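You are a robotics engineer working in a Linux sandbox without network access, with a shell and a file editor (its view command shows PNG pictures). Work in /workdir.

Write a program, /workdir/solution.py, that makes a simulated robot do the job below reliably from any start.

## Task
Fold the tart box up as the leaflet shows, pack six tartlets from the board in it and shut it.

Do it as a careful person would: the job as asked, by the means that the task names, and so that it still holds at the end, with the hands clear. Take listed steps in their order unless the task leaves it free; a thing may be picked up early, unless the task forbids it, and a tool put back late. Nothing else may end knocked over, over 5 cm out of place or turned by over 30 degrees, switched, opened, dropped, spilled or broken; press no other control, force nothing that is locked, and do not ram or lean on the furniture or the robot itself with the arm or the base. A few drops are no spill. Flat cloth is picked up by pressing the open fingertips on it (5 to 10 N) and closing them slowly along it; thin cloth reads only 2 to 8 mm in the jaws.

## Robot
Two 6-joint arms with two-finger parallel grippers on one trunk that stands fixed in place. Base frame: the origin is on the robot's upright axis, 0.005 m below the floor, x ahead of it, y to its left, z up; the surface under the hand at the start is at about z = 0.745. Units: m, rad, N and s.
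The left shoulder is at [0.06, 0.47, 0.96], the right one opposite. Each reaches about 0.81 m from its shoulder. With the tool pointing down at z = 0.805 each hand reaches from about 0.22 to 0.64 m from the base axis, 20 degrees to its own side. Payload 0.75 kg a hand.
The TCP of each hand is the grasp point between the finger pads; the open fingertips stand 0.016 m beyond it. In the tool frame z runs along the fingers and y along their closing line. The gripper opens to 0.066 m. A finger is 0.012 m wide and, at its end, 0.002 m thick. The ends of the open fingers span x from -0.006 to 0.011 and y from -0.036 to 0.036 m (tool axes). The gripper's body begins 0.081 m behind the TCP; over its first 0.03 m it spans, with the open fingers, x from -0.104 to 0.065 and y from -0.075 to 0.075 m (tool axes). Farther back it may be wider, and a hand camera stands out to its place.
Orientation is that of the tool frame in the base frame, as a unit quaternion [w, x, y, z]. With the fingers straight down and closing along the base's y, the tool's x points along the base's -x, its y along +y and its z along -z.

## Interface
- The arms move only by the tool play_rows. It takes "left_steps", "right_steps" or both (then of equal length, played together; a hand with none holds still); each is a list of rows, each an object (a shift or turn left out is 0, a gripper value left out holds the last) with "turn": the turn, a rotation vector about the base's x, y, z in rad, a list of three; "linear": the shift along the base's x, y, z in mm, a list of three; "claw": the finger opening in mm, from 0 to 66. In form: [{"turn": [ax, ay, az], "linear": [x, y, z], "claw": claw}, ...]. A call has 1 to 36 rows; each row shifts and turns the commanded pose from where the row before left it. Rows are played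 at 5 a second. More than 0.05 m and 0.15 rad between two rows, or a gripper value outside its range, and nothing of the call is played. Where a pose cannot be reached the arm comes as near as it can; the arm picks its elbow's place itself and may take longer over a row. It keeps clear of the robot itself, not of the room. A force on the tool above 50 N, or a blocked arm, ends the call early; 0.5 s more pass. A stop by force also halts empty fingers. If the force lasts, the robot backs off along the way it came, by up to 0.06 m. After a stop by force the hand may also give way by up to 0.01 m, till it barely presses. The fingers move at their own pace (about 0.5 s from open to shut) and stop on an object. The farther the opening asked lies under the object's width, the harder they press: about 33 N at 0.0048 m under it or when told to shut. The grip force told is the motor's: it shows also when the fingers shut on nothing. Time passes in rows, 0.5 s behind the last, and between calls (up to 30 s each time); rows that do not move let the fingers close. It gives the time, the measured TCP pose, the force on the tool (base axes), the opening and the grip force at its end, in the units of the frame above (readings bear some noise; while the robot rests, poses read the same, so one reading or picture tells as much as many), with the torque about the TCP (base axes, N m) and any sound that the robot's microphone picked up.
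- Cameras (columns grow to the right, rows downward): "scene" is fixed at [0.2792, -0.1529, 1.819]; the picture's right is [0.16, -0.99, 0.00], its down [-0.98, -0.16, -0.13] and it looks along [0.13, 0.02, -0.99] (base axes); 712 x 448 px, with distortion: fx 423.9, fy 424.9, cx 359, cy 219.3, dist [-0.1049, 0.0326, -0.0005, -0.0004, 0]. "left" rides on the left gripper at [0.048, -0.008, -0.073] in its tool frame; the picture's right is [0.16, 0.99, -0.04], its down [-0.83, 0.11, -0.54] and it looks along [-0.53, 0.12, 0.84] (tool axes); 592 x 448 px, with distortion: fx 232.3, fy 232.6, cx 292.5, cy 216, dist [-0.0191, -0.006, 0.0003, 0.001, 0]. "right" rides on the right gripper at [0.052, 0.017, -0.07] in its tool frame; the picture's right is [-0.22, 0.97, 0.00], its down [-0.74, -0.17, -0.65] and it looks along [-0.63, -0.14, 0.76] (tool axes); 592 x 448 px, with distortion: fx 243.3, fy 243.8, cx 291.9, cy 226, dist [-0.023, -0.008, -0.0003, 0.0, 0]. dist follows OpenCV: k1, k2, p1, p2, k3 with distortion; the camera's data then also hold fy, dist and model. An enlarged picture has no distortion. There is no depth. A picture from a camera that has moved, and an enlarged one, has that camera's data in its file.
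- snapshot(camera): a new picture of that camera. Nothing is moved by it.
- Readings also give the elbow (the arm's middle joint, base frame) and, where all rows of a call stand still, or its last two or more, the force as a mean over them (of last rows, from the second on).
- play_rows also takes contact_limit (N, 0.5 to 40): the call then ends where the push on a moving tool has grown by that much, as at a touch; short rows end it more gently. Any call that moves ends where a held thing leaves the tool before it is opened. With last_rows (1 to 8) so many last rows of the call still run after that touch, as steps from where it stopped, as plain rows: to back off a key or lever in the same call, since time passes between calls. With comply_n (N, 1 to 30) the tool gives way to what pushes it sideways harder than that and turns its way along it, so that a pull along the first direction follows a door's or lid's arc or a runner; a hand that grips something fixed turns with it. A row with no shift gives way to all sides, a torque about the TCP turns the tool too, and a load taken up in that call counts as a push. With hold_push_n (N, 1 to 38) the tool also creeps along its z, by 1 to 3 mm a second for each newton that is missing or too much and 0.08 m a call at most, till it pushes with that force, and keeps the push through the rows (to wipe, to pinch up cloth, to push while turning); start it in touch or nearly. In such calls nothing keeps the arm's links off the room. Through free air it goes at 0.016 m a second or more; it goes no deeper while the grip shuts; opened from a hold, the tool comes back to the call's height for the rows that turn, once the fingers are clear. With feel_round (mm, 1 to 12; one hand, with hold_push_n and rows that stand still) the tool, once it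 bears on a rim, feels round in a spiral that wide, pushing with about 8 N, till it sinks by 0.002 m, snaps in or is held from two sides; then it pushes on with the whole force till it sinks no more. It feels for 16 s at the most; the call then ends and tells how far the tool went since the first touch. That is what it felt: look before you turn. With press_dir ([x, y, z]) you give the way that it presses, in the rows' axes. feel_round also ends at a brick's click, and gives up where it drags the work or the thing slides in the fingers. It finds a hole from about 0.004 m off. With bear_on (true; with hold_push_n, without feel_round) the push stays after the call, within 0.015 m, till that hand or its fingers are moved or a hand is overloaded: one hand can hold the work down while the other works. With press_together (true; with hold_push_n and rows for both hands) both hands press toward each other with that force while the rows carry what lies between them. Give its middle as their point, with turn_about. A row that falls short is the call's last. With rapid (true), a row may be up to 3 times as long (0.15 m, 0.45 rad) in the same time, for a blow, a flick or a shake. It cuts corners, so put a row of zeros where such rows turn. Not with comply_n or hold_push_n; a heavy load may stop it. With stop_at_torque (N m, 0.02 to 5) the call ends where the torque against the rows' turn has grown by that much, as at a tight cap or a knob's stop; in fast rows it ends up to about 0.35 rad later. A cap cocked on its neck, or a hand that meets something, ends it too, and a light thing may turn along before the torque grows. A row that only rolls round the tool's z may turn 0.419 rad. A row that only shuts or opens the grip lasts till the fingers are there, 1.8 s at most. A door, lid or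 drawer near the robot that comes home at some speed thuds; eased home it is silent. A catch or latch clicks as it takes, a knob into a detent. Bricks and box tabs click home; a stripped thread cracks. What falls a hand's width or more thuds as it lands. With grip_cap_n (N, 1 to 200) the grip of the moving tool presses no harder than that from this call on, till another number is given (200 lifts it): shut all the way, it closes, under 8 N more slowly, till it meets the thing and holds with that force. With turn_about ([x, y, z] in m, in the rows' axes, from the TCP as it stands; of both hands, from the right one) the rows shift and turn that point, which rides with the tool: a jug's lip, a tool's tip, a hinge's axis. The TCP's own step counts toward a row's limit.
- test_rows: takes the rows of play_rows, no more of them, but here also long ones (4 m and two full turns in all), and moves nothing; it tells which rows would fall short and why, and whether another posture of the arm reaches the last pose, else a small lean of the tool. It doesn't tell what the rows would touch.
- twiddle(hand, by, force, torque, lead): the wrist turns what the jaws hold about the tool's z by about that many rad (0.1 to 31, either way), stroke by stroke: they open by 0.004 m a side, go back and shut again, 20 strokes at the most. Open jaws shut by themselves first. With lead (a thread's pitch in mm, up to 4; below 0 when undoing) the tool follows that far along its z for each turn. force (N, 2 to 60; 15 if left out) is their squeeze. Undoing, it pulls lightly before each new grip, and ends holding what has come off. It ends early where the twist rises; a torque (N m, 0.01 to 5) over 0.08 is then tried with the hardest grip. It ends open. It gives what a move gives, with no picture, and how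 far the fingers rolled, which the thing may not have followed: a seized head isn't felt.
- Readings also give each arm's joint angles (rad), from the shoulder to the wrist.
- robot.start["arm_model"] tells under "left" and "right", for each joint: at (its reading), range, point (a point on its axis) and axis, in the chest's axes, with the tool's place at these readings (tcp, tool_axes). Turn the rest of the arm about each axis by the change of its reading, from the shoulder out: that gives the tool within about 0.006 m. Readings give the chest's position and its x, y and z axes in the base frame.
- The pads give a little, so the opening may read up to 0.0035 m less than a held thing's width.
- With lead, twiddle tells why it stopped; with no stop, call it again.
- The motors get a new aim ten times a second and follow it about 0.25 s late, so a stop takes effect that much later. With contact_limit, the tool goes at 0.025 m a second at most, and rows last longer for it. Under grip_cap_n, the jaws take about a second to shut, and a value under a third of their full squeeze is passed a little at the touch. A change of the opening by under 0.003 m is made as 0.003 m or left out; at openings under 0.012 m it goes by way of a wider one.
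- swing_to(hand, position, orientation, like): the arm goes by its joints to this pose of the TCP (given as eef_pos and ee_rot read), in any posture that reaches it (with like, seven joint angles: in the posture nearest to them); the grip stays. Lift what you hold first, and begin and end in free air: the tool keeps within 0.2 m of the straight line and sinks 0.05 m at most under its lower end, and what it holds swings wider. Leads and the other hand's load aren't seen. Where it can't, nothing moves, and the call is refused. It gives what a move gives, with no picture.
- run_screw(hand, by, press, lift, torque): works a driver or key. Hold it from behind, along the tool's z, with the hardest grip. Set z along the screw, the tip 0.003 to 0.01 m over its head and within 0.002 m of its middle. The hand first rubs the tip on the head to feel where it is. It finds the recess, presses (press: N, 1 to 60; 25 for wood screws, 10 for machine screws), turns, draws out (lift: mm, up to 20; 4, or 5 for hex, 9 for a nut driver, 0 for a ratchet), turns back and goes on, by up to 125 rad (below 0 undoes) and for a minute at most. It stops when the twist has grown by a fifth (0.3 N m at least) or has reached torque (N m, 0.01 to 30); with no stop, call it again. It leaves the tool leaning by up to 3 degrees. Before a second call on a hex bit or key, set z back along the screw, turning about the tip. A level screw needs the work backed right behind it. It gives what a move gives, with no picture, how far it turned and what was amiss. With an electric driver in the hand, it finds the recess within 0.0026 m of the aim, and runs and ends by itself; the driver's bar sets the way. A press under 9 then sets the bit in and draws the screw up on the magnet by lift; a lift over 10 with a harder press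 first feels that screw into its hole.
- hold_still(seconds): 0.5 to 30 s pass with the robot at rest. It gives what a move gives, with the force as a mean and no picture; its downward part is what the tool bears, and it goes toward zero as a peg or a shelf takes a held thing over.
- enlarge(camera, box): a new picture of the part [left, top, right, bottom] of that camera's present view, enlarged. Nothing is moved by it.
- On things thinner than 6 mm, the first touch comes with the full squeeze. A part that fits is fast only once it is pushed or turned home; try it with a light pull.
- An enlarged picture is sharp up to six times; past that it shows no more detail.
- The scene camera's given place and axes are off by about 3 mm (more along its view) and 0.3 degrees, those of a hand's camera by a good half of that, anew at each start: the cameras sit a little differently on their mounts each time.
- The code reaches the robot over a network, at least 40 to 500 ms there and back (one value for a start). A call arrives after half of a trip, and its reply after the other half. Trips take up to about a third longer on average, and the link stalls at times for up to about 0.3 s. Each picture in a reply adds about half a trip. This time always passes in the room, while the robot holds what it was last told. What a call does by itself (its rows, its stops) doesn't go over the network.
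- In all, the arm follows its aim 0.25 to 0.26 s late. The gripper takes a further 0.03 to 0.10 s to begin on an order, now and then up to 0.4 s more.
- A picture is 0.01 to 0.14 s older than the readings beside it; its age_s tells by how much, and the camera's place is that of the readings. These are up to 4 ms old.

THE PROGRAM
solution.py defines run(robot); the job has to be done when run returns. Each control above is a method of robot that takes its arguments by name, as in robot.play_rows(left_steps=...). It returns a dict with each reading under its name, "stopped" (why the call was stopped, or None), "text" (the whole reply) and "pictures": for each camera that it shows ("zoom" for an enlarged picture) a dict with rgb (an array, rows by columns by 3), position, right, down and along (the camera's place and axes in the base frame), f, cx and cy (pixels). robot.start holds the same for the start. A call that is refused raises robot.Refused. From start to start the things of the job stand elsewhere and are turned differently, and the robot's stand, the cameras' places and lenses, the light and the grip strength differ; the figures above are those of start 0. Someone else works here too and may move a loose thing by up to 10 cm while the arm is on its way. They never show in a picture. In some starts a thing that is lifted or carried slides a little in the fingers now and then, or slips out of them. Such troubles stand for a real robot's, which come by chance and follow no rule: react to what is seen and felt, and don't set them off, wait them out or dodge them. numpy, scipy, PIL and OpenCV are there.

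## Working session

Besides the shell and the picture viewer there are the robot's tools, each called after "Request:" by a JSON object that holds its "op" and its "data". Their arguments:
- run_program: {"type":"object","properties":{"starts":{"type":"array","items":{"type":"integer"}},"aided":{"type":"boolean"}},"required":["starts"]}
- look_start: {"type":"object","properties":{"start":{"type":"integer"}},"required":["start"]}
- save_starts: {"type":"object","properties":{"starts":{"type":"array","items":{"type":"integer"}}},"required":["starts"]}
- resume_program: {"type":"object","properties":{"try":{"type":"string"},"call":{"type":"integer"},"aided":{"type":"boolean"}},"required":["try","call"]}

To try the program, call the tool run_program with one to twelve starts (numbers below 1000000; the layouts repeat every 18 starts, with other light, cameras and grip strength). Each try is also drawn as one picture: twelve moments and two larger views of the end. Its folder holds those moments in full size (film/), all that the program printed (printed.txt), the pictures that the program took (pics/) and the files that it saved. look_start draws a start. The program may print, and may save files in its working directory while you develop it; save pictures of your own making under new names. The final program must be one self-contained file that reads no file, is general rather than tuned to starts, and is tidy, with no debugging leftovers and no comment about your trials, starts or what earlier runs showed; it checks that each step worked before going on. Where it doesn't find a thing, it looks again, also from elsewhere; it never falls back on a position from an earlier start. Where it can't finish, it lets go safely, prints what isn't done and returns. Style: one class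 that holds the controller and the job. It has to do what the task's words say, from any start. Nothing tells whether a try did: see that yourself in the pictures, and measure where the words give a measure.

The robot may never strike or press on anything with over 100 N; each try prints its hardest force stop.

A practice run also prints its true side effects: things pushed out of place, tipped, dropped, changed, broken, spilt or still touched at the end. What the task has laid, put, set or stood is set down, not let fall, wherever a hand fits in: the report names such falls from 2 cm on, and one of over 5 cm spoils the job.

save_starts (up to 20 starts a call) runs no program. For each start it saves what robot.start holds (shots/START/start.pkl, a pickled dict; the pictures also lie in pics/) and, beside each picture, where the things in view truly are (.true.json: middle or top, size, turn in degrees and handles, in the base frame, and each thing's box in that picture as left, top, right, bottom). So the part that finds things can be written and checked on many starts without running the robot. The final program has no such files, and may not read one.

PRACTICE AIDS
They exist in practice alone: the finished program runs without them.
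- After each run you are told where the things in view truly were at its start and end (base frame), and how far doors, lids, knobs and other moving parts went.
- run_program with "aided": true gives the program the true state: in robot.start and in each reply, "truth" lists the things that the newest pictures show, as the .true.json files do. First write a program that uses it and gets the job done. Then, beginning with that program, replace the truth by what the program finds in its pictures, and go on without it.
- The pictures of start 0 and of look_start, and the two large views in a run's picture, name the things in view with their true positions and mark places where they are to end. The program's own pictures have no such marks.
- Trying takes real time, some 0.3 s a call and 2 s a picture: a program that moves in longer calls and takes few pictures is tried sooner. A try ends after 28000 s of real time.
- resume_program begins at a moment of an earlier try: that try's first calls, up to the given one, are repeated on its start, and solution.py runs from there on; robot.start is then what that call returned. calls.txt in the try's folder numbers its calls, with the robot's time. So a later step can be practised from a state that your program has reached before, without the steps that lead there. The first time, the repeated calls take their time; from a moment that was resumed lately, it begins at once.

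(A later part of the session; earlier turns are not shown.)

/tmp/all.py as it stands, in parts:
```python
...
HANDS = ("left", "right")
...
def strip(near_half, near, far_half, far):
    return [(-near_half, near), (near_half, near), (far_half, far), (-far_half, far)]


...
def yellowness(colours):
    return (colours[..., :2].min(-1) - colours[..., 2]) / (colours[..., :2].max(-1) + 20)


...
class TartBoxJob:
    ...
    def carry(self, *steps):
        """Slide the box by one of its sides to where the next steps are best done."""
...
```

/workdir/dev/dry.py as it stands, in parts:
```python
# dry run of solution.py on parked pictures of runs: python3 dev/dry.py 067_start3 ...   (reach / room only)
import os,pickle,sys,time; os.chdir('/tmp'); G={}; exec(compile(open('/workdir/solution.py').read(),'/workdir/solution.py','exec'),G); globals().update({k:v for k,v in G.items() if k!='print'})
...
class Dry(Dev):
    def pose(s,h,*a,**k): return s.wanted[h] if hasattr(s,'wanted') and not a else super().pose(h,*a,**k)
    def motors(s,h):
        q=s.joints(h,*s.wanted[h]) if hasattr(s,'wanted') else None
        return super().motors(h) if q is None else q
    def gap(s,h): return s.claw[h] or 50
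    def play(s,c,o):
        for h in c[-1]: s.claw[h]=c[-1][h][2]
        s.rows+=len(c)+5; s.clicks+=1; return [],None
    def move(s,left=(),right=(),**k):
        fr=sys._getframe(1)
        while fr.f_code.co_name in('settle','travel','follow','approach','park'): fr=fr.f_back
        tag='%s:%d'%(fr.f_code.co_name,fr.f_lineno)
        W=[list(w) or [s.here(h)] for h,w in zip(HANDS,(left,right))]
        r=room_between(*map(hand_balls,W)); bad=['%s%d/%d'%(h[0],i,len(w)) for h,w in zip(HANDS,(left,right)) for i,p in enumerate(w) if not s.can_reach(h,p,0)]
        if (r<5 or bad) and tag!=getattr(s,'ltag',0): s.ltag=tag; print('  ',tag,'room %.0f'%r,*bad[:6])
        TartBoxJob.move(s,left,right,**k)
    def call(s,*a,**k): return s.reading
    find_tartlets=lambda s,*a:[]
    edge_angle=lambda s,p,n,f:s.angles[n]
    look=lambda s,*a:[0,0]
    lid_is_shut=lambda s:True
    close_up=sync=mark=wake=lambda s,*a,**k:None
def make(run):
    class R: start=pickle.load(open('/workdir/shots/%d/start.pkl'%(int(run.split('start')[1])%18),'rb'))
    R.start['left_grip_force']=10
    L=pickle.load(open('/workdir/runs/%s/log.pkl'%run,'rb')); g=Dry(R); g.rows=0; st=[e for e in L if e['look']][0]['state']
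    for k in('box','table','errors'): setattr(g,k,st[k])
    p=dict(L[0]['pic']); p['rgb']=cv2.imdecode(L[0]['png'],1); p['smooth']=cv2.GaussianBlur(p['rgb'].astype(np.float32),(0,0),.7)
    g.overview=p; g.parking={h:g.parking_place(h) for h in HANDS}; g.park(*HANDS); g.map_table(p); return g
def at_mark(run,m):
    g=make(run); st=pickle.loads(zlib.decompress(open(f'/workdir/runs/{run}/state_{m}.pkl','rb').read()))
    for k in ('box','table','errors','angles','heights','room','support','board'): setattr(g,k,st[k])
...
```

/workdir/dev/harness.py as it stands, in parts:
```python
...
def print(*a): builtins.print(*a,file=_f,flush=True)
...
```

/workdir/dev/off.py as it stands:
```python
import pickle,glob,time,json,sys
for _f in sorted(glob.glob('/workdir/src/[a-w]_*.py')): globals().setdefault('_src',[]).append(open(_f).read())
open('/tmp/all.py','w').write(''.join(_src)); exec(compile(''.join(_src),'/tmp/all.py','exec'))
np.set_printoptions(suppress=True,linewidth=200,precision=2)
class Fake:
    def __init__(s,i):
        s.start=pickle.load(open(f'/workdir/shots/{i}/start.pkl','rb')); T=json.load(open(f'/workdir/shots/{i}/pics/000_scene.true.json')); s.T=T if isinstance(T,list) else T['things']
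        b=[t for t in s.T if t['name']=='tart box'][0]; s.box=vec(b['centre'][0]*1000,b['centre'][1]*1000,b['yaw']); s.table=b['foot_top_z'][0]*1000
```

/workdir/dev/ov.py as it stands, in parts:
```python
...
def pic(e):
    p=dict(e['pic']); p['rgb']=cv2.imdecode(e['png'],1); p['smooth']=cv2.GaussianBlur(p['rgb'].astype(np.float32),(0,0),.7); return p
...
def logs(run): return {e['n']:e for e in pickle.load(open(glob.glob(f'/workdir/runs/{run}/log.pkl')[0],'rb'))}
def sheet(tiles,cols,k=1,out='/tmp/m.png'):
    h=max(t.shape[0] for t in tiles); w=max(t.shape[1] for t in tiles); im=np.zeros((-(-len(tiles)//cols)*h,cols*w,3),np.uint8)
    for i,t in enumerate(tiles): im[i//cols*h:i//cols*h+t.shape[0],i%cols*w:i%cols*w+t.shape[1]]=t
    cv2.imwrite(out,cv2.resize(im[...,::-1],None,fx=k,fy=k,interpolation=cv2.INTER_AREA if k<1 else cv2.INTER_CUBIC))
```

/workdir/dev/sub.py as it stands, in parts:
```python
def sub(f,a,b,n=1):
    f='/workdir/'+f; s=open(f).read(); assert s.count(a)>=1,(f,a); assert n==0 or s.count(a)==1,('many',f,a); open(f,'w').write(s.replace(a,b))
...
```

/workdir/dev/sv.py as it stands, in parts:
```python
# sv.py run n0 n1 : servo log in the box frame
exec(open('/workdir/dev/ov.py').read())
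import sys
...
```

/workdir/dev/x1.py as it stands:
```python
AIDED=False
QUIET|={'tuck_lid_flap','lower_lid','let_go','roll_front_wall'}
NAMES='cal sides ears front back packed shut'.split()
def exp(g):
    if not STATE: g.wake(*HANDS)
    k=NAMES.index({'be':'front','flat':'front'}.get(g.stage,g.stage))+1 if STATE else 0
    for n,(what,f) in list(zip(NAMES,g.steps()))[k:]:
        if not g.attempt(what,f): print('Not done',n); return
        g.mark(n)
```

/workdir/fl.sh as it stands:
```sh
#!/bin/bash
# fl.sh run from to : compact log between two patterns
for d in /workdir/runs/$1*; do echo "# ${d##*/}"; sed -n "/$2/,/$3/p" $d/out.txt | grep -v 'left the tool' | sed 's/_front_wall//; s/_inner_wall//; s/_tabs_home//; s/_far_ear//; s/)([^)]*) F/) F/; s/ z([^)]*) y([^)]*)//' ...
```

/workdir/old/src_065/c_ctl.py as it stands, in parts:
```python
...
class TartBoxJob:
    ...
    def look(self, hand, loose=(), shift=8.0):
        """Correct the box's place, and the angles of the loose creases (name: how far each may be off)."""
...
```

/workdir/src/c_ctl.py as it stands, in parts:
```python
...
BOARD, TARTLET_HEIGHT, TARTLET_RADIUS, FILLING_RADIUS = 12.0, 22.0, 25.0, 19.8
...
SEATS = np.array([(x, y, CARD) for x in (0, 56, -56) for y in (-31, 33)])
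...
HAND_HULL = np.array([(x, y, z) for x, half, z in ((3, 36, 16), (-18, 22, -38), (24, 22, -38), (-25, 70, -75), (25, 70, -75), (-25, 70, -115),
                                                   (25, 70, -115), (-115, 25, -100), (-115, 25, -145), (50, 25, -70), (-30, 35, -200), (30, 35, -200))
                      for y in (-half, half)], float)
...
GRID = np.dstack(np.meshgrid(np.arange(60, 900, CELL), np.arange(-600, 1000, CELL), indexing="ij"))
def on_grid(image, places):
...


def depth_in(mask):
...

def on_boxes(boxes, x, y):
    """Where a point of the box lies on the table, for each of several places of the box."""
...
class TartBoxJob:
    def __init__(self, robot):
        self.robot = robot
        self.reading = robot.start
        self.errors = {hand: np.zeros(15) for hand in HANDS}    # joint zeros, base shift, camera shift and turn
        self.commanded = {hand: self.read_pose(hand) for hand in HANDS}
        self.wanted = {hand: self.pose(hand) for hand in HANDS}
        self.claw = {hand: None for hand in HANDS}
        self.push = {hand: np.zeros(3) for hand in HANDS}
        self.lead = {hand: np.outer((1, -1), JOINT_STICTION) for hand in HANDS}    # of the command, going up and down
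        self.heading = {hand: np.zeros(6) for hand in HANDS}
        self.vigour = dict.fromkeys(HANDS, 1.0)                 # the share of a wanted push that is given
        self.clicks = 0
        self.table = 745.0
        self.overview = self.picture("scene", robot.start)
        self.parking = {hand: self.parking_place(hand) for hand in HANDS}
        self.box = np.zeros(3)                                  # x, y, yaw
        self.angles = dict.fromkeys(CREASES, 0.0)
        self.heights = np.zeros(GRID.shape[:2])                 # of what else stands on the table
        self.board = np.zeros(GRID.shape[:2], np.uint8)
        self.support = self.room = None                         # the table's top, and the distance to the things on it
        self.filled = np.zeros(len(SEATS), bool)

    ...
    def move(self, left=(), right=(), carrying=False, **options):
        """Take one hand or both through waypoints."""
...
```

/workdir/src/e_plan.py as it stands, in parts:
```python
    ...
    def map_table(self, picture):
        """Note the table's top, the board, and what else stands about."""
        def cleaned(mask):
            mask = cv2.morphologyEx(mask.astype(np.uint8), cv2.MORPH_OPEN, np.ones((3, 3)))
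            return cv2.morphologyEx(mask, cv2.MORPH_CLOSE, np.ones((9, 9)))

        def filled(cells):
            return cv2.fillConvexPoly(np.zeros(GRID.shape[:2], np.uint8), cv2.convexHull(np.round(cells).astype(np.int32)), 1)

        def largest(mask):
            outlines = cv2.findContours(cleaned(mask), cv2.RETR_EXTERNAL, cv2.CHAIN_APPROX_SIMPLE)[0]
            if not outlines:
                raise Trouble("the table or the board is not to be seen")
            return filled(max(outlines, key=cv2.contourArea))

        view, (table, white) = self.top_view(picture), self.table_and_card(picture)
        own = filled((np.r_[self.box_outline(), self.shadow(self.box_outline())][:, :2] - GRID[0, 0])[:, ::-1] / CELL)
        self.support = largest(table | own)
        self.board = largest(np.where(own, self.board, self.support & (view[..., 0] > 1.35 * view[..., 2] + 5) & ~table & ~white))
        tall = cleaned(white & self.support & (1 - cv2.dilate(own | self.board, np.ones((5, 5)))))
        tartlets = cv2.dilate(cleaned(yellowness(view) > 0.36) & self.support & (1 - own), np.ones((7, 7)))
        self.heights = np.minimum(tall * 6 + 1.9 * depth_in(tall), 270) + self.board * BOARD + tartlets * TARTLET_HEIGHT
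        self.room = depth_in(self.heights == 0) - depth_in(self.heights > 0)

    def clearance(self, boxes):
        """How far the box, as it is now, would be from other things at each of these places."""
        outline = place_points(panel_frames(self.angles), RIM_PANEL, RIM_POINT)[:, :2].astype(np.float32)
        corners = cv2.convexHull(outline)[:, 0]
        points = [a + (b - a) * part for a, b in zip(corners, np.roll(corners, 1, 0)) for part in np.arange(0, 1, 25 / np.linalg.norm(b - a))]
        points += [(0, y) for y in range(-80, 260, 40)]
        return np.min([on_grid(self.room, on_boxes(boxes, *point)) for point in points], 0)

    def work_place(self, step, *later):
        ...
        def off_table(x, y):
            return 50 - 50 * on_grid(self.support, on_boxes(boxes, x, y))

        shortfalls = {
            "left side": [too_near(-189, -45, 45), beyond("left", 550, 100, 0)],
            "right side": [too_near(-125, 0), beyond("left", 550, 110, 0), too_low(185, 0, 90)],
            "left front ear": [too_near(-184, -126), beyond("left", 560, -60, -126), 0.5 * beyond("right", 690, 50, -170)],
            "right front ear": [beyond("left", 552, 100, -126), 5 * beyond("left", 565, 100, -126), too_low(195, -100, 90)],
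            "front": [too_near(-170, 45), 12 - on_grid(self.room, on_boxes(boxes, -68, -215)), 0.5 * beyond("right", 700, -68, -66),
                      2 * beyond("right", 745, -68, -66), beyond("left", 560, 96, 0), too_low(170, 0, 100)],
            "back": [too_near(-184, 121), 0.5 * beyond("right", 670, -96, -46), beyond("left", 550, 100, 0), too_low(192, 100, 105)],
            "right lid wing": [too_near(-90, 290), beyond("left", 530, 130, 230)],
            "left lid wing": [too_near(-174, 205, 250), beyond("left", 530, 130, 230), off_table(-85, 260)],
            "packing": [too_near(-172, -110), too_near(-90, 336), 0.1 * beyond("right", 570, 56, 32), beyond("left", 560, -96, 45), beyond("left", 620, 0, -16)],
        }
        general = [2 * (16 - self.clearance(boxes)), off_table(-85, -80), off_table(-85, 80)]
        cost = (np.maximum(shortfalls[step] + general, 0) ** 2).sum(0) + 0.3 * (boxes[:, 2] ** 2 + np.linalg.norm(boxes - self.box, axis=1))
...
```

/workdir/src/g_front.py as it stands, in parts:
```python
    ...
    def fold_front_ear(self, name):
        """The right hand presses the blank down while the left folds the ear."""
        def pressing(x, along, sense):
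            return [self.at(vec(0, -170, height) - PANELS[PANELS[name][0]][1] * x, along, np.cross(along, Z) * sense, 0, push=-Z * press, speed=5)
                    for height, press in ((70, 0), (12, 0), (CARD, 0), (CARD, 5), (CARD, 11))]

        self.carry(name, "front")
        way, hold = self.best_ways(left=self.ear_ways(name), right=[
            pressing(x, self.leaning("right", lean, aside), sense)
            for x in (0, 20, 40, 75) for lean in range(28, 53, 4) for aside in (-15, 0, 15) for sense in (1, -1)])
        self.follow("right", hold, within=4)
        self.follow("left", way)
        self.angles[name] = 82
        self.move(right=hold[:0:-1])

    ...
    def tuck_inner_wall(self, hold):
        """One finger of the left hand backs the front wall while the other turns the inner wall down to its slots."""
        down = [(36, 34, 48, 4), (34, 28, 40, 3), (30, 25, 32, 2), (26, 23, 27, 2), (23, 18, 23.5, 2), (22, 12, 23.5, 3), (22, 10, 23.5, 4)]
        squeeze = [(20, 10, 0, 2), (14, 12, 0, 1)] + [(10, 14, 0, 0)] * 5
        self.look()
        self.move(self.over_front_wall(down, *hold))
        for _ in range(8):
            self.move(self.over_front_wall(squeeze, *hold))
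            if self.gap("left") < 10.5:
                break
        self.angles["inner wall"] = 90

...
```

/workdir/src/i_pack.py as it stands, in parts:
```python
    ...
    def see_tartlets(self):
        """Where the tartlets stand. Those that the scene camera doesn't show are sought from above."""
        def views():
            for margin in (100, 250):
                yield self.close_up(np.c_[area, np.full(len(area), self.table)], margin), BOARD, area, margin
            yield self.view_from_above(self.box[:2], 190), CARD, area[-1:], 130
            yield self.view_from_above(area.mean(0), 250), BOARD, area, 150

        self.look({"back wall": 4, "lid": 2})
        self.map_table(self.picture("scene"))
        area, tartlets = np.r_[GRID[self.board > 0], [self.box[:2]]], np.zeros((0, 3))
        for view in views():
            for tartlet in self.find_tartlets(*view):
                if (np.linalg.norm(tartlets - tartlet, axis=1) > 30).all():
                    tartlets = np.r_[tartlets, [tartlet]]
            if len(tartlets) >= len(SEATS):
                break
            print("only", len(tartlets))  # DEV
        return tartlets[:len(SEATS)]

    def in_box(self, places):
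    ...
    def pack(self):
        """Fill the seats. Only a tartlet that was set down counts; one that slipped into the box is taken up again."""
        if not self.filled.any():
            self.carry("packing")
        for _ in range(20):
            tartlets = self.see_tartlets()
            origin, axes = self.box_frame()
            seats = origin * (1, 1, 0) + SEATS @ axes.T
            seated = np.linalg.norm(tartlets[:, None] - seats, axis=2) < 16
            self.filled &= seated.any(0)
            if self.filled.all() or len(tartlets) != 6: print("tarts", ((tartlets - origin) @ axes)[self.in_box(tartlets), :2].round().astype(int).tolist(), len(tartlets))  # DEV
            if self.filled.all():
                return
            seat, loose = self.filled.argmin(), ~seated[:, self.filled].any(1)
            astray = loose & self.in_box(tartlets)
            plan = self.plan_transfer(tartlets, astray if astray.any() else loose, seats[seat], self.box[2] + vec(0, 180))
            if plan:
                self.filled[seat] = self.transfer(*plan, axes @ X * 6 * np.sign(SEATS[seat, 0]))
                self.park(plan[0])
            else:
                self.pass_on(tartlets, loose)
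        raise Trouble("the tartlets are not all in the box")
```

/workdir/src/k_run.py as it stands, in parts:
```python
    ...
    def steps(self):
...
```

```bash
cd /workdir && python3 dev/sv.py 111_start119 496 516 | cut -c1-130; cat > /tmp/t.py <<'E'
exec(open('/workdir/dev/ov.py').read())
L=logs('111_start53'); last=None
for n,e in L.items():
    if n>340:
        t=[(round(t['centre'][0]*1000),round(t['centre'][1]*1000),round(t['centre'][2]*1000),t.get('tilt')) for t in e['state']['tarts'] if abs(t['centre'][0]-.356)<.02 and abs(t['centre'][1]-.135)<.02]
        if t!=last and t: print(n,t); last=t
E
python3 /tmp/t.py; python3 dev/sv.py 111_start53 349 373 | cut -c1-130
```

```text
496 approach l want (-1 334 39) off (-1 1 -2) push (0 0 0) F (1 0 3) z (0 -71 -71)
498 lower_lid l want (2 17 133) off (1 1 -3) push (0 -2 -1) F (-5 3 2) z (1 -70 -71)
499 release_box r want (-109 -110 58) off (1 0 0) push (0 0 0) F (3 7 -3) z (2 58 -82)
500 lower_lid l want (2 -8 103) off (1 1 -1) push (0 -1 -2) F (-4 4 2) z (1 -71 -71)
502 approach r want (-0 -59 146) off (-1 2 -4) push (0 0 0) F (9 13 -1) z (0 71 -71)
503 approach r want (-0 -59 146) off (-0 0 -2) push (0 0 0) F (8 10 -2) z (0 71 -71)
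504 tuck_lid_fla r want (-0 -76 103) off (-1 -0 1) push (0 0 0) F (0 1 3) z (0 71 -71)
505 tuck_lid_fla l want (1 92 28) off (2 0 -1) push (0 0 0) F (-4 4 2) z (0 -17 -99)
506 tuck_lid_fla l want (1 92 28) off (3 3 -1) push (-0 -6 0) F (-2 10 -0) z (-0 -17 -99)
506 tuck_lid_fla r want (-0 -62 91) off (4 -3 -0) push (0 6 -2) F (-9 -21 5) z (1 70 -71)
507 tuck_lid_fla l want (1 92 28) off (3 3 -1) push (-0 -6 0) F (-4 11 -0) z (-0 -17 -99)
507 tuck_lid_fla r want (-0 -62 91) off (4 -3 -0) push (0 6 -2) F (-10 -21 5) z (1 70 -71)
508 tuck_lid_fla l want (1 92 28) off (3 3 -1) push (-0 -8 0) F (-3 12 1) z (-0 -17 -99)
508 tuck_lid_fla r want (-0 -62 91) off (4 -3 -0) push (0 8 -2) F (-6 -18 5) z (1 70 -71)
509 tuck_lid_fla l want (1 92 28) off (3 3 -1) push (-0 -10 0) F (-2 13 1) z (-0 -17 -99)
509 tuck_lid_fla r want (-0 -62 91) off (4 -3 0) push (0 10 -2) F (-9 -23 5) z (1 70 -71)
510 tuck_lid_fla l want (1 92 28) off (4 3 -1) push (-0 -12 0) F (-2 15 2) z (0 -17 -99)
510 tuck_lid_fla r want (-0 -62 91) off (6 -1 3) push (0 12 -2) F (-7 -22 7) z (1 71 -71)
511 tuck_lid_fla r want (-0 -65 70) off (6 2 24) push (0 11 -2) F (-2 -17 20) z (2 73 -69)
512 tuck_lid_fla l want (1 92 28) off (4 3 -1) push (-0 -14 0) F (-2 14 2) z (0 -17 -99)
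512 tuck_lid_fla r want (-0 -62 91) off (7 -0 10) push (0 14 -2) F (1 -12 0) z (2 71 -70)
513 tuck_lid_fla r want (-0 -65 70) off (6 2 24) push (0 13 -2) F (-5 -20 20) z (1 73 -68)
514 let_go l want (5 104 71) off (2 0 1) push (0 0 0) F (-1 0 -4) z (1 -17 -99)
515 park l want (-168 449 231) off (-1 1 1) push (0 0 0) F (3 3 1) z (0 1 -100)
516 let_go r want (-23 -82 104) off (0 -1 1) push (0 0 0) F (6 9 -2) z (-1 72 -69)
368 [(352, 146, 770, 1)]
374 [(353, 144, 741, 0)]
406 [(353, 140, 741, 0)]
514 [(355, 139, 741, 0)]
524 [(355, 135, 741, 0)]
533 [(356, 132, 741, 0)]
350 approach l want (68 -180 75) off (-3 -5 2) push (0 0 0) F (-1 -0 2) z (39 -24 -89)
351 approach l want (68 -180 75) off (-1 -1 -2) push (0 0 0) F (4 -10 -1) z (39 -22 -89)
353 transfer l want (70 -182 37) off (1 -5 4) push (0 0 0) F (-4 8 2) z (40 -24 -88)
354 transfer l want (70 -182 37) off (-1 2 -5) push (0 0 0) F (5 -13 -3) z (39 -22 -89)
355 transfer l want (70 -182 37) off (-0 -1 2) push (0 0 0) F (-1 3 -2) z (39 -23 -89)
356 transfer l want (70 -182 17) off (0 -4 2) push (0 0 0) F (-2 5 2) z (39 -24 -89)
357 transfer l want (70 -182 17) off (-0 -1 1) push (0 0 0) F (2 -5 -1) z (40 -23 -89)
361 transfer l want (70 -182 17) off (0 1 0) push (0 0 0) F (5 -13 -2) z (39 -23 -89)
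362 bring l want (70 -182 29) off (-1 5 -7) push (0 0 0) F (1 -3 -4) z (39 -21 -90)
363 bring l want (70 -182 29) off (-1 2 -3) push (0 0 0) F (-0 -0 -4) z (39 -22 -90)
364 bring l want (70 -182 29) off (-0 1 -1) push (0 0 0) F (-1 5 -1) z (39 -23 -89)
366 bring l want (4 33 36) off (2 2 -1) push (0 0 0) F (0 -0 2) z (45 1 -89)
367 bring l want (4 33 36) off (1 1 1) push (0 0 0) F (2 -4 -4) z (45 -1 -89)
369 bring l want (4 33 12) off (1 0 -1) push (0 0 0) F (-1 4 4) z (45 -0 -89)
370 transfer l want (4 33 8) off (1 -1 0) push (0 0 0) F (-2 4 3) z (45 -0 -89)
371 transfer l want (4 33 8) off (1 -2 0) push (0 0 0) F (-1 3 3) z (45 -0 -89)
372 transfer l want (4 33 162) off (1 -2 2) push (0 0 0) F (-0 -0 -3) z (46 -1 -89)
373 park l want (-32 554 256) off (-1 2 2) push (0 0 0) F (4 3 1) z (1 1 -100)
```

```bash
cd /workdir && sed -n '/^347 look/,/^374 look/p' runs/111_start53/out.txt | cut -c1-250; cat > /tmp/t.py <<'E'
exec(open('/workdir/dev/ov.py').read())
L=logs('111_start53'); T=[]
for n in (352,365,368):
    e=L[n]; print(n,[(np.round(np.array(t['centre'])*1000).tolist(),np.round(np.array(t['size'])*1000).tolist(),t['tilt']) for t in e['state']['tarts'] if abs(t['centre'][0]-.448)<.02 and abs(t['centre'][1]+.043)<.02 or t['centre'][2]>.765]); T.append(pic(e)['rgb'])
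sheet(T,3,1)
import collections
for r in sorted(glob.glob('/workdir/runs/11[01]_*')+glob.glob('/workdir/runs/105_*')):
    S=pickle.load(open(r+'/servo.pkl','rb')); o=[]
    for a,b,c in zip(S,S[1:],S[2:]):
        if b[1]=='transfer' and c[1]=='bring': o.append(b[0]-a[0])
    rises=[int(float(l.split(',')[-1].strip(' ]\n'))) for l in open(r+'/out.txt') if l.startswith('offset [0.') and l[10] in '789']
    print(r[-12:],''.join(map(str,o[:9])),rises[:9])
E
python3 /tmp/t.py
```

```text
347 look (-0 -1 -0) bw~22 l~3 327/61 
transfer left 61 [448. -52.  12.] 10 -30 -27
offset [0.8, 2.0, -2.0, -6.0]
  !! ['stopped in row 8 (left hand): the held thing left the tool; the commanded pose is now the measured one']
holds [17. 21.] 44.5 2.5
holds [19. 22.] 44.5 2.3
374 look (0 -0 0) bw~21 l~4 330/56 
352 [([453.0, -52.0, 750.0], [50.0, 50.0, 22.0], 0)]
365 [([451.0, -53.0, 760.0], [50.0, 50.0, 22.0], 0)]
368 [([352.0, 146.0, 770.0], [50.0, 50.0, 22.0], 1)]
/105_start36  []
/105_start38  []
/105_start39 541444 []
/105_start41 144411 []
/105_start42 4441444 []
/105_start43  []
/105_start44 114411 []
/105_start45 741144647 []
/105_start47 4445454 []
/105_start48 1111141 []
/105_start49 11111111 []
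/105_start51 414141 []
110_start101 154444 [0, -1, 0, 1, 0, 1]
110_start102  []
110_start119 446441 [-1, -3, -2, -2, -1, -2]
110_start121 111411111 [-1, -1, -1, 1, 0, 0, 0, 0, 1]
110_start127 441411 [-1, -2, -2, -2, -2, -1]
110_start142 11111111 [3, 4, 2, 1, 2, 4, -3, 2]
/110_start36  []
/110_start38 444444 [-1, -2, -1, -1, 0, 0]
/110_start43 441441 [-2, -1, -3, -2, -2, -2]
/110_start45 11416445 [-3, -2, -2, -3, -2, -3, -4, -3]
/110_start47 444441 [-3, -2, -1, -1, -4, -3]
/110_start48 414114 [-1, -1, 0, -1, 0, -1]
111_start102 144111 [-1, -1, -1, -1, 1, 0]
111_start119 144444 [-1, -3, -3, -3, -3, -3]
111_start142 111111 [2, 3, 4, 5, -2, 4]
111_start146 414144 [-1, -2, -2, -2, -2, 0]
111_start152 141141 [-1, 0, 2, 2, -1, -2]
111_start156  []
111_start158 444444 [2, -1, 1, -3, 1, 0]
111_start177 414411 [3, -1, 3, 1, 1, 3]
/111_start36 411411111 [0, 0, 0, -1, -2, -2, -2, 7, 6]
/111_start52 64441444 [1, -1, 1, 2, 2, 4, -2, 0]
/111_start53 4441114 [1, -6, 1, 0, -3, -2, 1]
/111_start58 4145144 [0, 1, -1, 0, 0, 0, -1]
```

View /tmp/m.png

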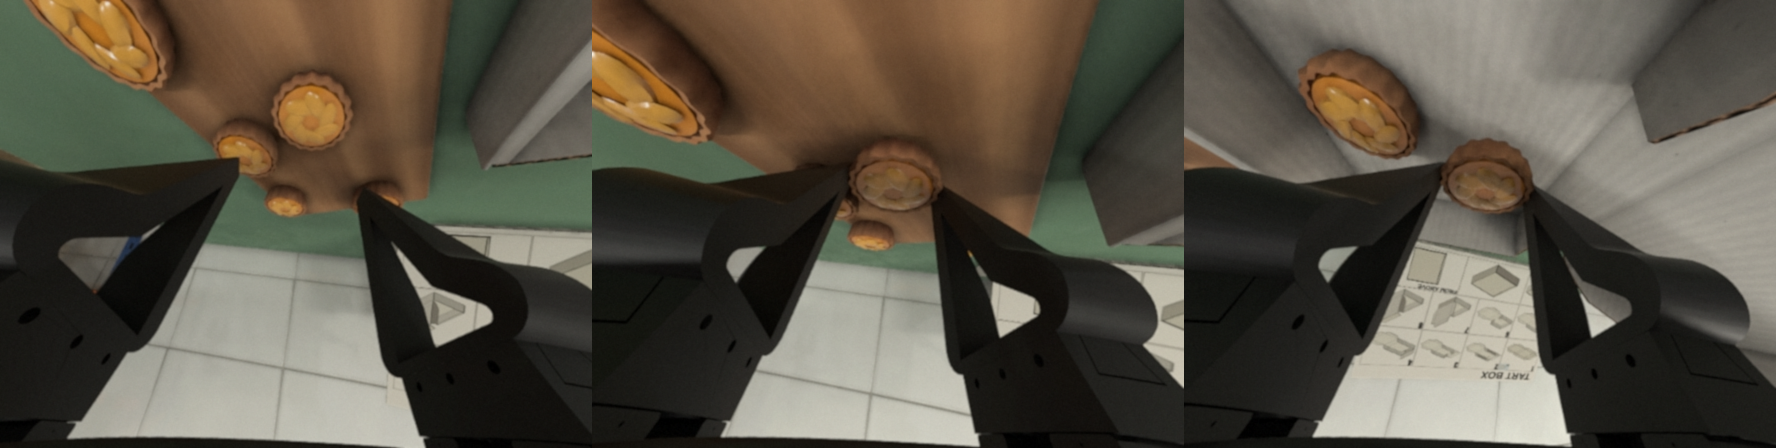

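```bash
cd /workdir && cat > dev/tt.py <<'E'
# tt.py run x y : history of the true tartlet near (x,y)
import pickle,sys,numpy as np
L=pickle.load(open(f'/workdir/runs/{sys.argv[1]}/log.pkl','rb')); last=None; at=np.array(sys.argv[2:4],float); pn=0
for e in L:
    t=[(*np.round(np.array(t['centre'])*1000).astype(int).tolist(),t.get('tilt')) for t in e['state']['tarts'] if np.linalg.norm(np.array(t['centre'][:2])*1000-at)<28]
    if t and t!=last: print(pn,e['n'],t,'box',e['state']['box'].round()); last=t
    if t: pn=e['n']
E
python3 dev/tt.py 111_start53 448 -43; grep -n '^goal\|^plan\|mark' runs/111_start53/out.txt | head -30; ./fl.sh 111_start156 'mark ears' '^Trouble' 150 | cut -c1-130;  ./fl.sh 111_start36 'mark back' '^Trouble' 150 | sed -n '24,52p'
```

```text
0 4 [(448, -43, 753, 0)] box [0. 0. 0.]
104 115 [(453, -52, 750, 0)] box [417. 241.   0.]
352 365 [(451, -53, 760, 0)] box [355. 112.  10.]
5:== mark cal 38 t=74
41:== mark sides 98 t=248
42:goal left front ear [412. 240.   0.] [17.6]
46:goal left front ear [392. 248.   0.] [32.]
52:== mark ears 138 t=408
54:plan 63 0
56:plan 64 5
74:== mark front 177 t=498
75:goal back [392. 204.   0.] [77.5]
81:== mark be 196 t=566
125:== mark flat 293 t=827
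126:goal back [392. 184.   0.] [58.3]
130:== mark back 312 t=889
131:goal packing [356. 112.  10.] [16.8]
177:== mark packed 505 t=1225
188:== mark shut 533 t=1300
189:== mark end 533 t=1300
# 111_start156
== mark ears 118 t=351
119 look (0 -0 0)  303/32 
plan 63 1
128 look (1 2 -0)  280/30 lfe=90 ls=89 fw=90 wt=80 iw=11 rfe=113
plan 64 7
138 take_over: L(54.0 -49.8 38.5) F(0 -2 8) g53.9/0 lfe=91 fw=88 wt=92 iw=22 rs=89 rfe=89
139 take_over: R(-71.6 -84.6 87.7) F(3 7 -5) g40.0/0 lfe=92 ls=90 fw=89 wt=96 iw=19 rs=90 rfe=91
140 look (0 -1 0)  316/63 
144 tuck: L(56.2 -68.0 16.8) F(-8 7 15) g22.3/6 box=(1 -3 -1) lfe=90 wt=97 iw=61 rfe=90
145 tuck: L(56.2 -68.9 17.2) F(-9 9 7) g21.1/22 box=(1 -3 0) wt=96 iw=63
146 tuck: L(56.4 -68.8 17.3) F(-7 6 7) g20.9/22 wt=95 iw=65
147 tuck: L(56.4 -69.1 17.3) F(-6 5 7) g20.6/21 wt=94 iw=66
148 tuck: L(56.5 -69.4 17.3) F(-5 5 8) g20.4/21 wt=93 iw=68
149 tuck: L(56.5 -69.7 17.3) F(-4 4 6) g20.2/20 wt=92 iw=69
150 tuck: L(56.4 -70.4 17.2) F(-8 7 4) g19.5/24 wt=90 iw=72
151 tuck: L(56.7 -70.9 17.3) F(-8 7 4) g19.0/23 box=(1 -4 0) ls=89 wt=88 iw=75 rs=89
152 tuck: L(56.8 -71.3 17.1) F(-7 6 6) g18.8/22 wt=87 iw=76
153 press: L(57.1 -71.7 16.7) F(-2 3 23) g18.6/21 wt=86 iw=77
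154 press: R(-68.4 -75.5 57.5) F(-2 -10 2) g40.0/0 wt=85 iw=79
155 press: R(-68.3 -73.8 59.6) F(1 1 -4) g40.0/0 iw=80
156 press: R(-68.1 -72.8 61.4) F(3 10 -4) g40.0/0 wt=84
157 press: R(-68.7 -74.2 49.6) F(-0 0 12) g39.6/0 iw=81
158 press: R(-68.7 -74.0 49.7) F(-1 -9 20) g38.8/0 iw=82
159 press: R(-69.0 -73.6 49.5) F(-1 -3 28) g39.1/0 wt=83
160 press: R(-69.1 -73.6 49.6) F(-2 -15 35) g37.8/0 
161 press: L(58.7 -65.6 15.3) F(-3 3 2) g36.1/0 fw=88 wt=84 iw=81
162 press: R(-69.4 -73.0 60.4) F(-1 -0 -4) g40.0/0 iw=80
163 press: L(57.0 -73.2 13.7) F(5 -3 14) g18.2/25 box=(1 -5 0) fw=89 wt=81 iw=84
164 press: R(-69.1 -72.6 64.6) F(1 0 1) g40.0/0 ls=88 fw=90 wt=80 iw=86 rs=88
165 press: R(-69.1 -73.0 62.3) F(2 8 -1) g40.0/0 lfe=91 wt=79 iw=87 rfe=91
166 press: R(-69.0 -74.3 49.7) F(-1 0 12) g39.3/0 iw=88
167 press: R(-69.0 -74.2 49.7) F(-3 -11 21) g38.8/0 wt=78
168 press: R(-69.3 -73.9 49.9) F(1 3 28) g38.6/0 iw=89
169 press: R(-69.3 -73.7 50.1) F(-2 -9 35) g38.1/0 
170 press: L(56.2 -65.0 13.4) F(-5 5 1) g35.8/0 lfe=90 fw=89 wt=81 iw=86 rfe=90
171 press: R(-68.5 -74.1 62.0) F(0 4 -4) g40.0/0 box=(1 -6 0)
172 press: L(56.0 -74.7 13.0) F(2 -3 12) g16.5/25 box=(1 -5 0) fw=90 wt=76 iw=92
173 press: R(-67.3 -74.3 62.7) F(0 2 2) g40.0/0 box=(0 -5 0) lfe=91 wt=75 iw=94 rfe=91
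174 press: R(-67.7 -74.3 50.7) F(-5 -10 14) g39.3/0 wt=73 iw=97
175 press: R(-67.9 -73.8 50.8) F(-2 -8 21) g38.9/0 wt=72 iw=99
176 press: R(-68.0 -72.9 50.1) F(-1 4 31) g38.9/0 fw=91 wt=71 iw=100
177 press: R(-68.3 -72.8 50.2) F(-2 -9 34) g37.9/0 fw=90
178 press: L(57.2 -65.7 13.9) F(-4 3 2) g36.3/0 lfe=90 wt=74 iw=98 rfe=90
179 press: R(-68.0 -74.6 62.8) F(0 4 -4) g40.0/0 box=(0 -6 0) fw=89 iw=96
180 press: L(57.0 -65.9 73.2) F(0 -0 -4) g36.3/0 
181 press: R(-67.3 -74.5 79.8) F(-1 1 -4) g40.0/0 
183 look (-0 -5 -0) fw~90 369/23 box=0
Trouble folding the front wall: the front wall's tabs won't click home
holds [48. 55.] 44.8 1.6
369 look (-0 -0 0) bw~25 l~0 404/40 
transfer right 22 [ 430. -316.   12.] 0 45 0
offset [0.8, 1.0, -2.0, -2.0]
holds [50. 58.] 44.6 1.5
holds [39. 53.] 45.0 0.1
holds [12. 13.] 45.0 0.0
388 look (0 -0 0) bw~25 l~0 406/36 
transfer right 20 [ 436. -249.   12.] 0 0 0
offset [0.8, 1.0, -2.0, -2.0]
holds [49. 56.] 46.0 0.9
holds [24. 26.] 43.8 0.0
holds [12. 13.] 43.8 0.0
408 look (-0 0 0) bw~25 l~0 408/34 
transfer right 20 [ 436. -241.   12.] 0 0 0
offset [0.8, 1.0, -3.0, -2.0]
holds [48. 57.] 45.6 0.9
holds [45. 56.] 45.6 1.3
428 look (-0 0 -0) bw~25 l~0 406/38 
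transfer right 37 [ 275. -250.   12.] 0 0 0
offset [0.8, -5.0, -10.0, 7.0]
holds [ 7. 39.] 43.6 0.0
holds [12. 13.] 43.6 0.1
443 look (-0 -0 -0) bw~25 l~0 405/38 
transfer right 37 [ 275. -250.   12.] 0 0 0
offset [0.8, -4.0, -10.0, 6.0]
holds [ 9. 39.] 43.6 0.1
holds [12. 13.] 43.6 0.1
458 look (0 0 0) bw~25 l~0 402/38 
```

```bash
cd /workdir && python3 dev/sv.py 111_start53 99 114 | cut -c1-130; sed -n '/^goal packing/,/^428 look/p' runs/111_start36/out.txt | sed 's/; the commanded.*//' | grep -v '^offset\|look' | cut -c1-100;  python3 dev/sv.py 111_start36 374 386 | cut -c1-130; cat > /tmp/t.py <<'E'
exec(open('/workdir/dev/ov.py').read())
L=logs('111_start36'); T=[]
for n,e in L.items():
    if 369<n<442 and e['pic']['camera']=='right':
        o=pic(e)['rgb'][40:340,120:470].copy(); cv2.putText(o,str(n),(5,25),0,.8,(255,0,0),2); T.append(o)
        print(n,[(np.round(np.array(t['centre'])*1000).astype(int).tolist(),t['tilt']) for t in e['state']['tarts'] if t['centre'][2]>.77 or t['tilt']>3])
sheet(T,5,.8)
E
python3 /tmp/t.py
```

```text
99 approach l want (105 45 27) off (-2 -1 -4) push (0 0 0) F (-2 0 2) z (-0 0 -100)
100 approach l want (105 45 27) off (-1 2 -3) push (0 0 0) F (0 -1 -4) z (-1 1 -100)
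101 approach l want (105 45 27) off (0 0 -1) push (0 0 0) F (1 -1 -2) z (-0 -0 -100)
102 carry l want (104 12 72) off (3 1 1) push (0 0 0) F (0 0 -3) z (0 -0 -100)
103 park l want (-95 433 256) off (2 1 4) push (0 0 0) F (5 2 1) z (1 1 -100)
105 approach r want (80 -168 12) off (-2 7 7) push (0 0 0) F (-6 -5 6) z (16 78 -61)
106 approach r want (80 -168 12) off (-1 6 5) push (0 0 0) F (0 0 5) z (16 78 -61)
107 approach r want (80 -168 12) off (-2 4 4) push (0 0 0) F (1 3 3) z (15 78 -61)
108 approach r want (80 -168 12) off (-1 3 3) push (0 0 0) F (4 5 7) z (16 78 -61)
109 fold_front_e r want (80 -168 3) off (8 -0 8) push (0 0 -11) F (1 2 16) z (18 78 -60)
110 approach l want (-104 -101 37) off (-1 0 -2) push (0 0 0) F (-0 -0 2) z (14 0 -99)
112 fold_front_e l want (-60 -81 83) off (3 -1 -2) push (0 0 0) F (1 -1 -3) z (14 -0 -99)
113 fold_front_e r want (80 -168 12) off (4 -5 -3) push (0 0 0) F (6 6 -2) z (17 77 -62)
114 park l want (-182 413 256) off (-1 -1 -0) push (0 0 0) F (2 2 0) z (1 1 -100)
114 park r want (-125 -816 256) off (-4 -3 -2) push (0 0 0) F (5 -2 2) z (-1 0 -100)
goal packing [392. -52.   0.] [80.]
transfer right 20 [ 361. -324.   12.] 0 0 0
  !! ['stopped in row 8 (right hand): the held thing left the tool
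holds [49. 55.] 44.2 1.3
holds [49. 56.] 44.2 1.1
transfer right 36 [ 524. -318.   12.] 0 0 0
holds [49. 57.] 44.6 1.7
holds [50. 57.] 44.6 1.6
transfer right 20 [ 515. -232.   12.] 0 0 0
holds [50. 58.] 44.2 1.3
holds [50. 57.] 44.2 1.7
transfer right 49 [ 354. -248.   12.] 0 0 -9
  !! ['stopped in row 8 (right hand): the held thing left the tool
holds [49. 56.] 44.8 1.8
holds [48. 55.] 44.8 1.6
transfer right 22 [ 430. -316.   12.] 0 45 0
holds [50. 58.] 44.6 1.5
  !! ['stopped in row 10 (right hand): the held thing left the tool
holds [39. 53.] 45.0 0.1
holds [12. 13.] 45.0 0.0
transfer right 20 [ 436. -249.   12.] 0 0 0
holds [49. 56.] 46.0 0.9
  !! ['stopped in row 5 (right hand): the held thing left the tool
holds [24. 26.] 43.8 0.0
holds [12. 13.] 43.8 0.0
transfer right 20 [ 436. -241.   12.] 0 0 0
holds [48. 57.] 45.6 0.9
holds [45. 56.] 45.6 1.3
374 transfer r want (40 -266 39) off (0 1 -1) push (0 0 0) F (-1 1 2) z (-0 -0 -100)
375 transfer r want (40 -266 19) off (1 0 1) push (0 0 0) F (1 1 3) z (0 0 -100)
376 transfer r want (40 -266 19) off (0 -1 -1) push (0 0 0) F (1 -0 1) z (-0 0 -100)
377 bring r want (40 -266 31) off (0 -0 -2) push (0 0 0) F (-1 0 -4) z (-1 0 -100)
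381 bring r want (18 -210 71) off (0 0 0) push (0 0 0) F (-1 1 -0) z (-0 0 -100)
383 bring r want (-62 -31 39) off (-0 -0 0) push (0 0 0) F (1 1 3) z (1 0 -100)
385 transfer r want (-62 -31 39) off (-2 -3 -3) push (0 0 0) F (-3 -4 1) z (-1 -1 -100)
386 transfer r want (-62 -31 166) off (0 2 0) push (0 0 0) F (-0 -0 -3) z (1 0 -100)
373 []
378 [([425, -312, 780], 0)]
382 [([271, -259, 756], 180)]
384 [([271, -259, 756], 180)]
392 [([271, -259, 756], 180)]
398 [([271, -259, 756], 180), ([430, -246, 781], 0)]
402 [([271, -259, 756], 180)]
404 [([271, -259, 756], 180)]
415 [([271, -259, 756], 180)]
420 [([271, -259, 756], 180), ([431, -239, 782], 0)]
422 [([271, -259, 756], 180), ([325, -78, 790], 1)]
432 [([271, -259, 756], 180)]
437 [([271, -259, 756], 180)]
439 [([271, -259, 756], 180)]
```

View /tmp/m.png

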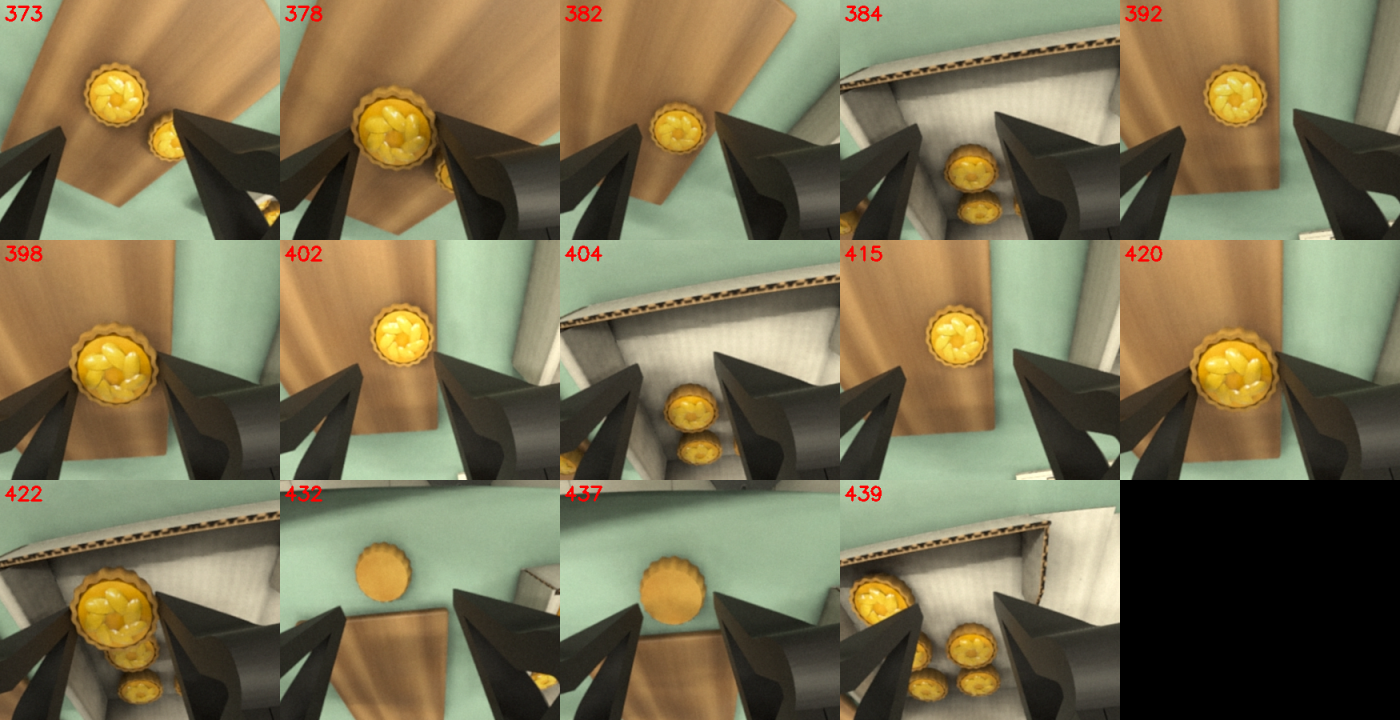

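```bash
cd /workdir; grep -l 'grip_cap_n' dev/*.py | head; grep -h '^holds' runs/11[01]*/out.txt runs/105*/out.txt | awk '{print $(NF-1),$NF}' | python3 -c "
import sys,numpy as np
a=np.array([l.split() for l in sys.stdin if l.split()[0].replace('.','').isdigit()],float); a=a[a[:,1]>.3]; print(len(a),np.percentile(a,[0,2,10,50,90,100],axis=0))"
```

```text
dev/f1.py
328 [[42.3    0.4  ]
 [42.716  0.5  ]
 [43.8    0.7  ]
 [44.5    1.5  ]
 [46.42   3.03 ]
 [48.6    6.2  ]]
```

```bash
cd /workdir && python3 - <<'E'
exec(open('dev/sub.py').read())
sub('src/e_plan.py','''        tartlets = cv2.dilate(cleaned(yellowness(view) > 0.36) & self.support & (1 - own), np.ones((7, 7)))
        self.heights = np.minimum(tall * 6 + 1.9 * depth_in(tall), 270) + self.board * BOARD + tartlets * TARTLET_HEIGHT
        self.room = depth_in(self.heights == 0) - depth_in(self.heights > 0)
''','''        self.heights = np.minimum(tall * 6 + 1.9 * depth_in(tall), 270) + self.board * BOARD

    def room(self, places):
        """How far some places are from the things on the table."""
        return on_grid(depth_in(self.heights == 0) - depth_in(self.heights > 0), places)
''')
sub('src/e_plan.py','''        return np.min([on_grid(self.room, on_boxes(boxes, *point)) for point in points], 0)''','''        return np.min([self.room(on_boxes(boxes, *point)) for point in points], 0)''')
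sub('src/e_plan.py','''12 - on_grid(self.room, on_boxes(boxes, -68, -215))''','''12 - self.room(on_boxes(boxes, -68, -215))''')
sub('src/c_ctl.py','''        self.board = np.zeros(GRID.shape[:2], np.uint8)
        self.support = self.room = None                         # the table's top, and the distance to the things on it
''','''        self.support = self.board = np.zeros(GRID.shape[:2], np.uint8)
''')
sub('src/i_pack.py','''"""Where the tartlets stand. Those''','''"""Map the table anew, and tell where the tartlets stand. Those''')
sub('src/i_pack.py','''        self.look({"back wall": 4, "lid": 2})
        self.map_table''','''        self.map_table''')
sub('src/i_pack.py','''        return tartlets[:len(SEATS)]
''','''        tartlets = tartlets[:len(SEATS)]
        for tartlet in tartlets[~self.in_box(tartlets)]:
            self.heights[np.linalg.norm(GRID - tartlet[:2], axis=2) < TARTLET_RADIUS + 10] = tartlet[2] + TARTLET_HEIGHT
        return tartlets
''')
sub('src/i_pack.py','''            tartlets = self.see_tartlets()
            origin''','''            self.look({"back wall": 4})
            tartlets = self.see_tartlets()
            origin''')
sub('src/k_run.py','''        self.look()
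''','''        self.look()
        self.see_tartlets()
''')
sub('src/g_front.py','''        self.carry(name, "front")
''','''        self.see_tartlets()
        self.carry(name, "front")
''')
sub('src/g_front.py','''        self.look()
        self.carry("front")
''','''        self.look()
        self.see_tartlets()
        self.carry("front")
''')
s=open('dev/dry.py').read()
s=s.replace("    find_tartlets=lambda s,*a:[]\n","    see_tartlets=lambda s,*a:[]\n").replace("g.map_table(p); return g","""g.map_table(p)
    for t in L[0]['state']['tarts']: g.heights[np.linalg.norm(GRID-np.array(t['centre'][:2])*1000-st['t0'][:2],axis=2)<35]=34
    return g""").replace("'room',","")
open('dev/dry.py','w').write(s)
E
./mk.sh dev/x1.py; cat > dev/marg.py <<'E'
# margins of the hand's hull over tartlets, per move
exec(open('/workdir/dev/dry.py').read().split("if __name__")[0])
G['print']=lambda *a:None
def mv(s,left=(),right=(),**k):
    fr=sys._getframe(1)
    while fr.f_code.co_name in('settle','travel','follow','approach','park'): fr=fr.f_back
    for h,w in zip(HANDS,(left,right)):
        for p in w:
            H=p['tcp']+HAND_HULL[2:]@p['axes'].T; hh=on_grid(s.heights,H); m=H[:,2]-s.table-hh; i=m.argmin(); key=fr.f_code.co_name[-10:]+h[0]
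            if m[i]<M.get(key,(12,))[0]: M[key]=(round(m[i]),round(hh[i]),HAND_HULL[2+i,[0,2]].astype(int).tolist(),round(np.degrees(np.arccos(-p['axes'][2,2]))))
    TartBoxJob.move(s,left,right,**k)
Dry.move=mv
for run in sys.argv[1:]:
    g=make(run); M={}
    for n,f in g.steps()[1:5]: f()
    print(run,M)
E
python3 dev/marg.py 111_start{53,58,52,119} 110_start{47,45,121} 097_start14
```

```text
Traceback (most recent call last):
  File "/workdir/dev/marg.py", line 14, in <module>
    g=make(run); M={}
  File "<string>", line 33, in make
  File "/workdir/solution.py", line 637, in park
    self.move(**{hand: self.route(hand, self.parking[hand]) for hand in hands if not self.is_parked(hand)})
    ~~~~~~~~~^^^^^^^^^^^^^^^^^^^^^^^^^^^^^^^^^^^^^^^^^^^^^^^^^^^^^^^^^^^^^^^^^^^^^^^^^^^^^^^^^^^^^^^^^^^^^^
  File "/workdir/dev/marg.py", line 10, in mv
    if m[i]<M.get(key,(12,))[0]: M[key]=(round(m[i]),round(hh[i]),HAND_HULL[2+i,[0,2]].astype(int).tolist(),round(np.degrees(np.arccos(-p['axes'][2,2]))))
            ^
NameError: name 'M' is not defined. Did you mean: 'm'?
```

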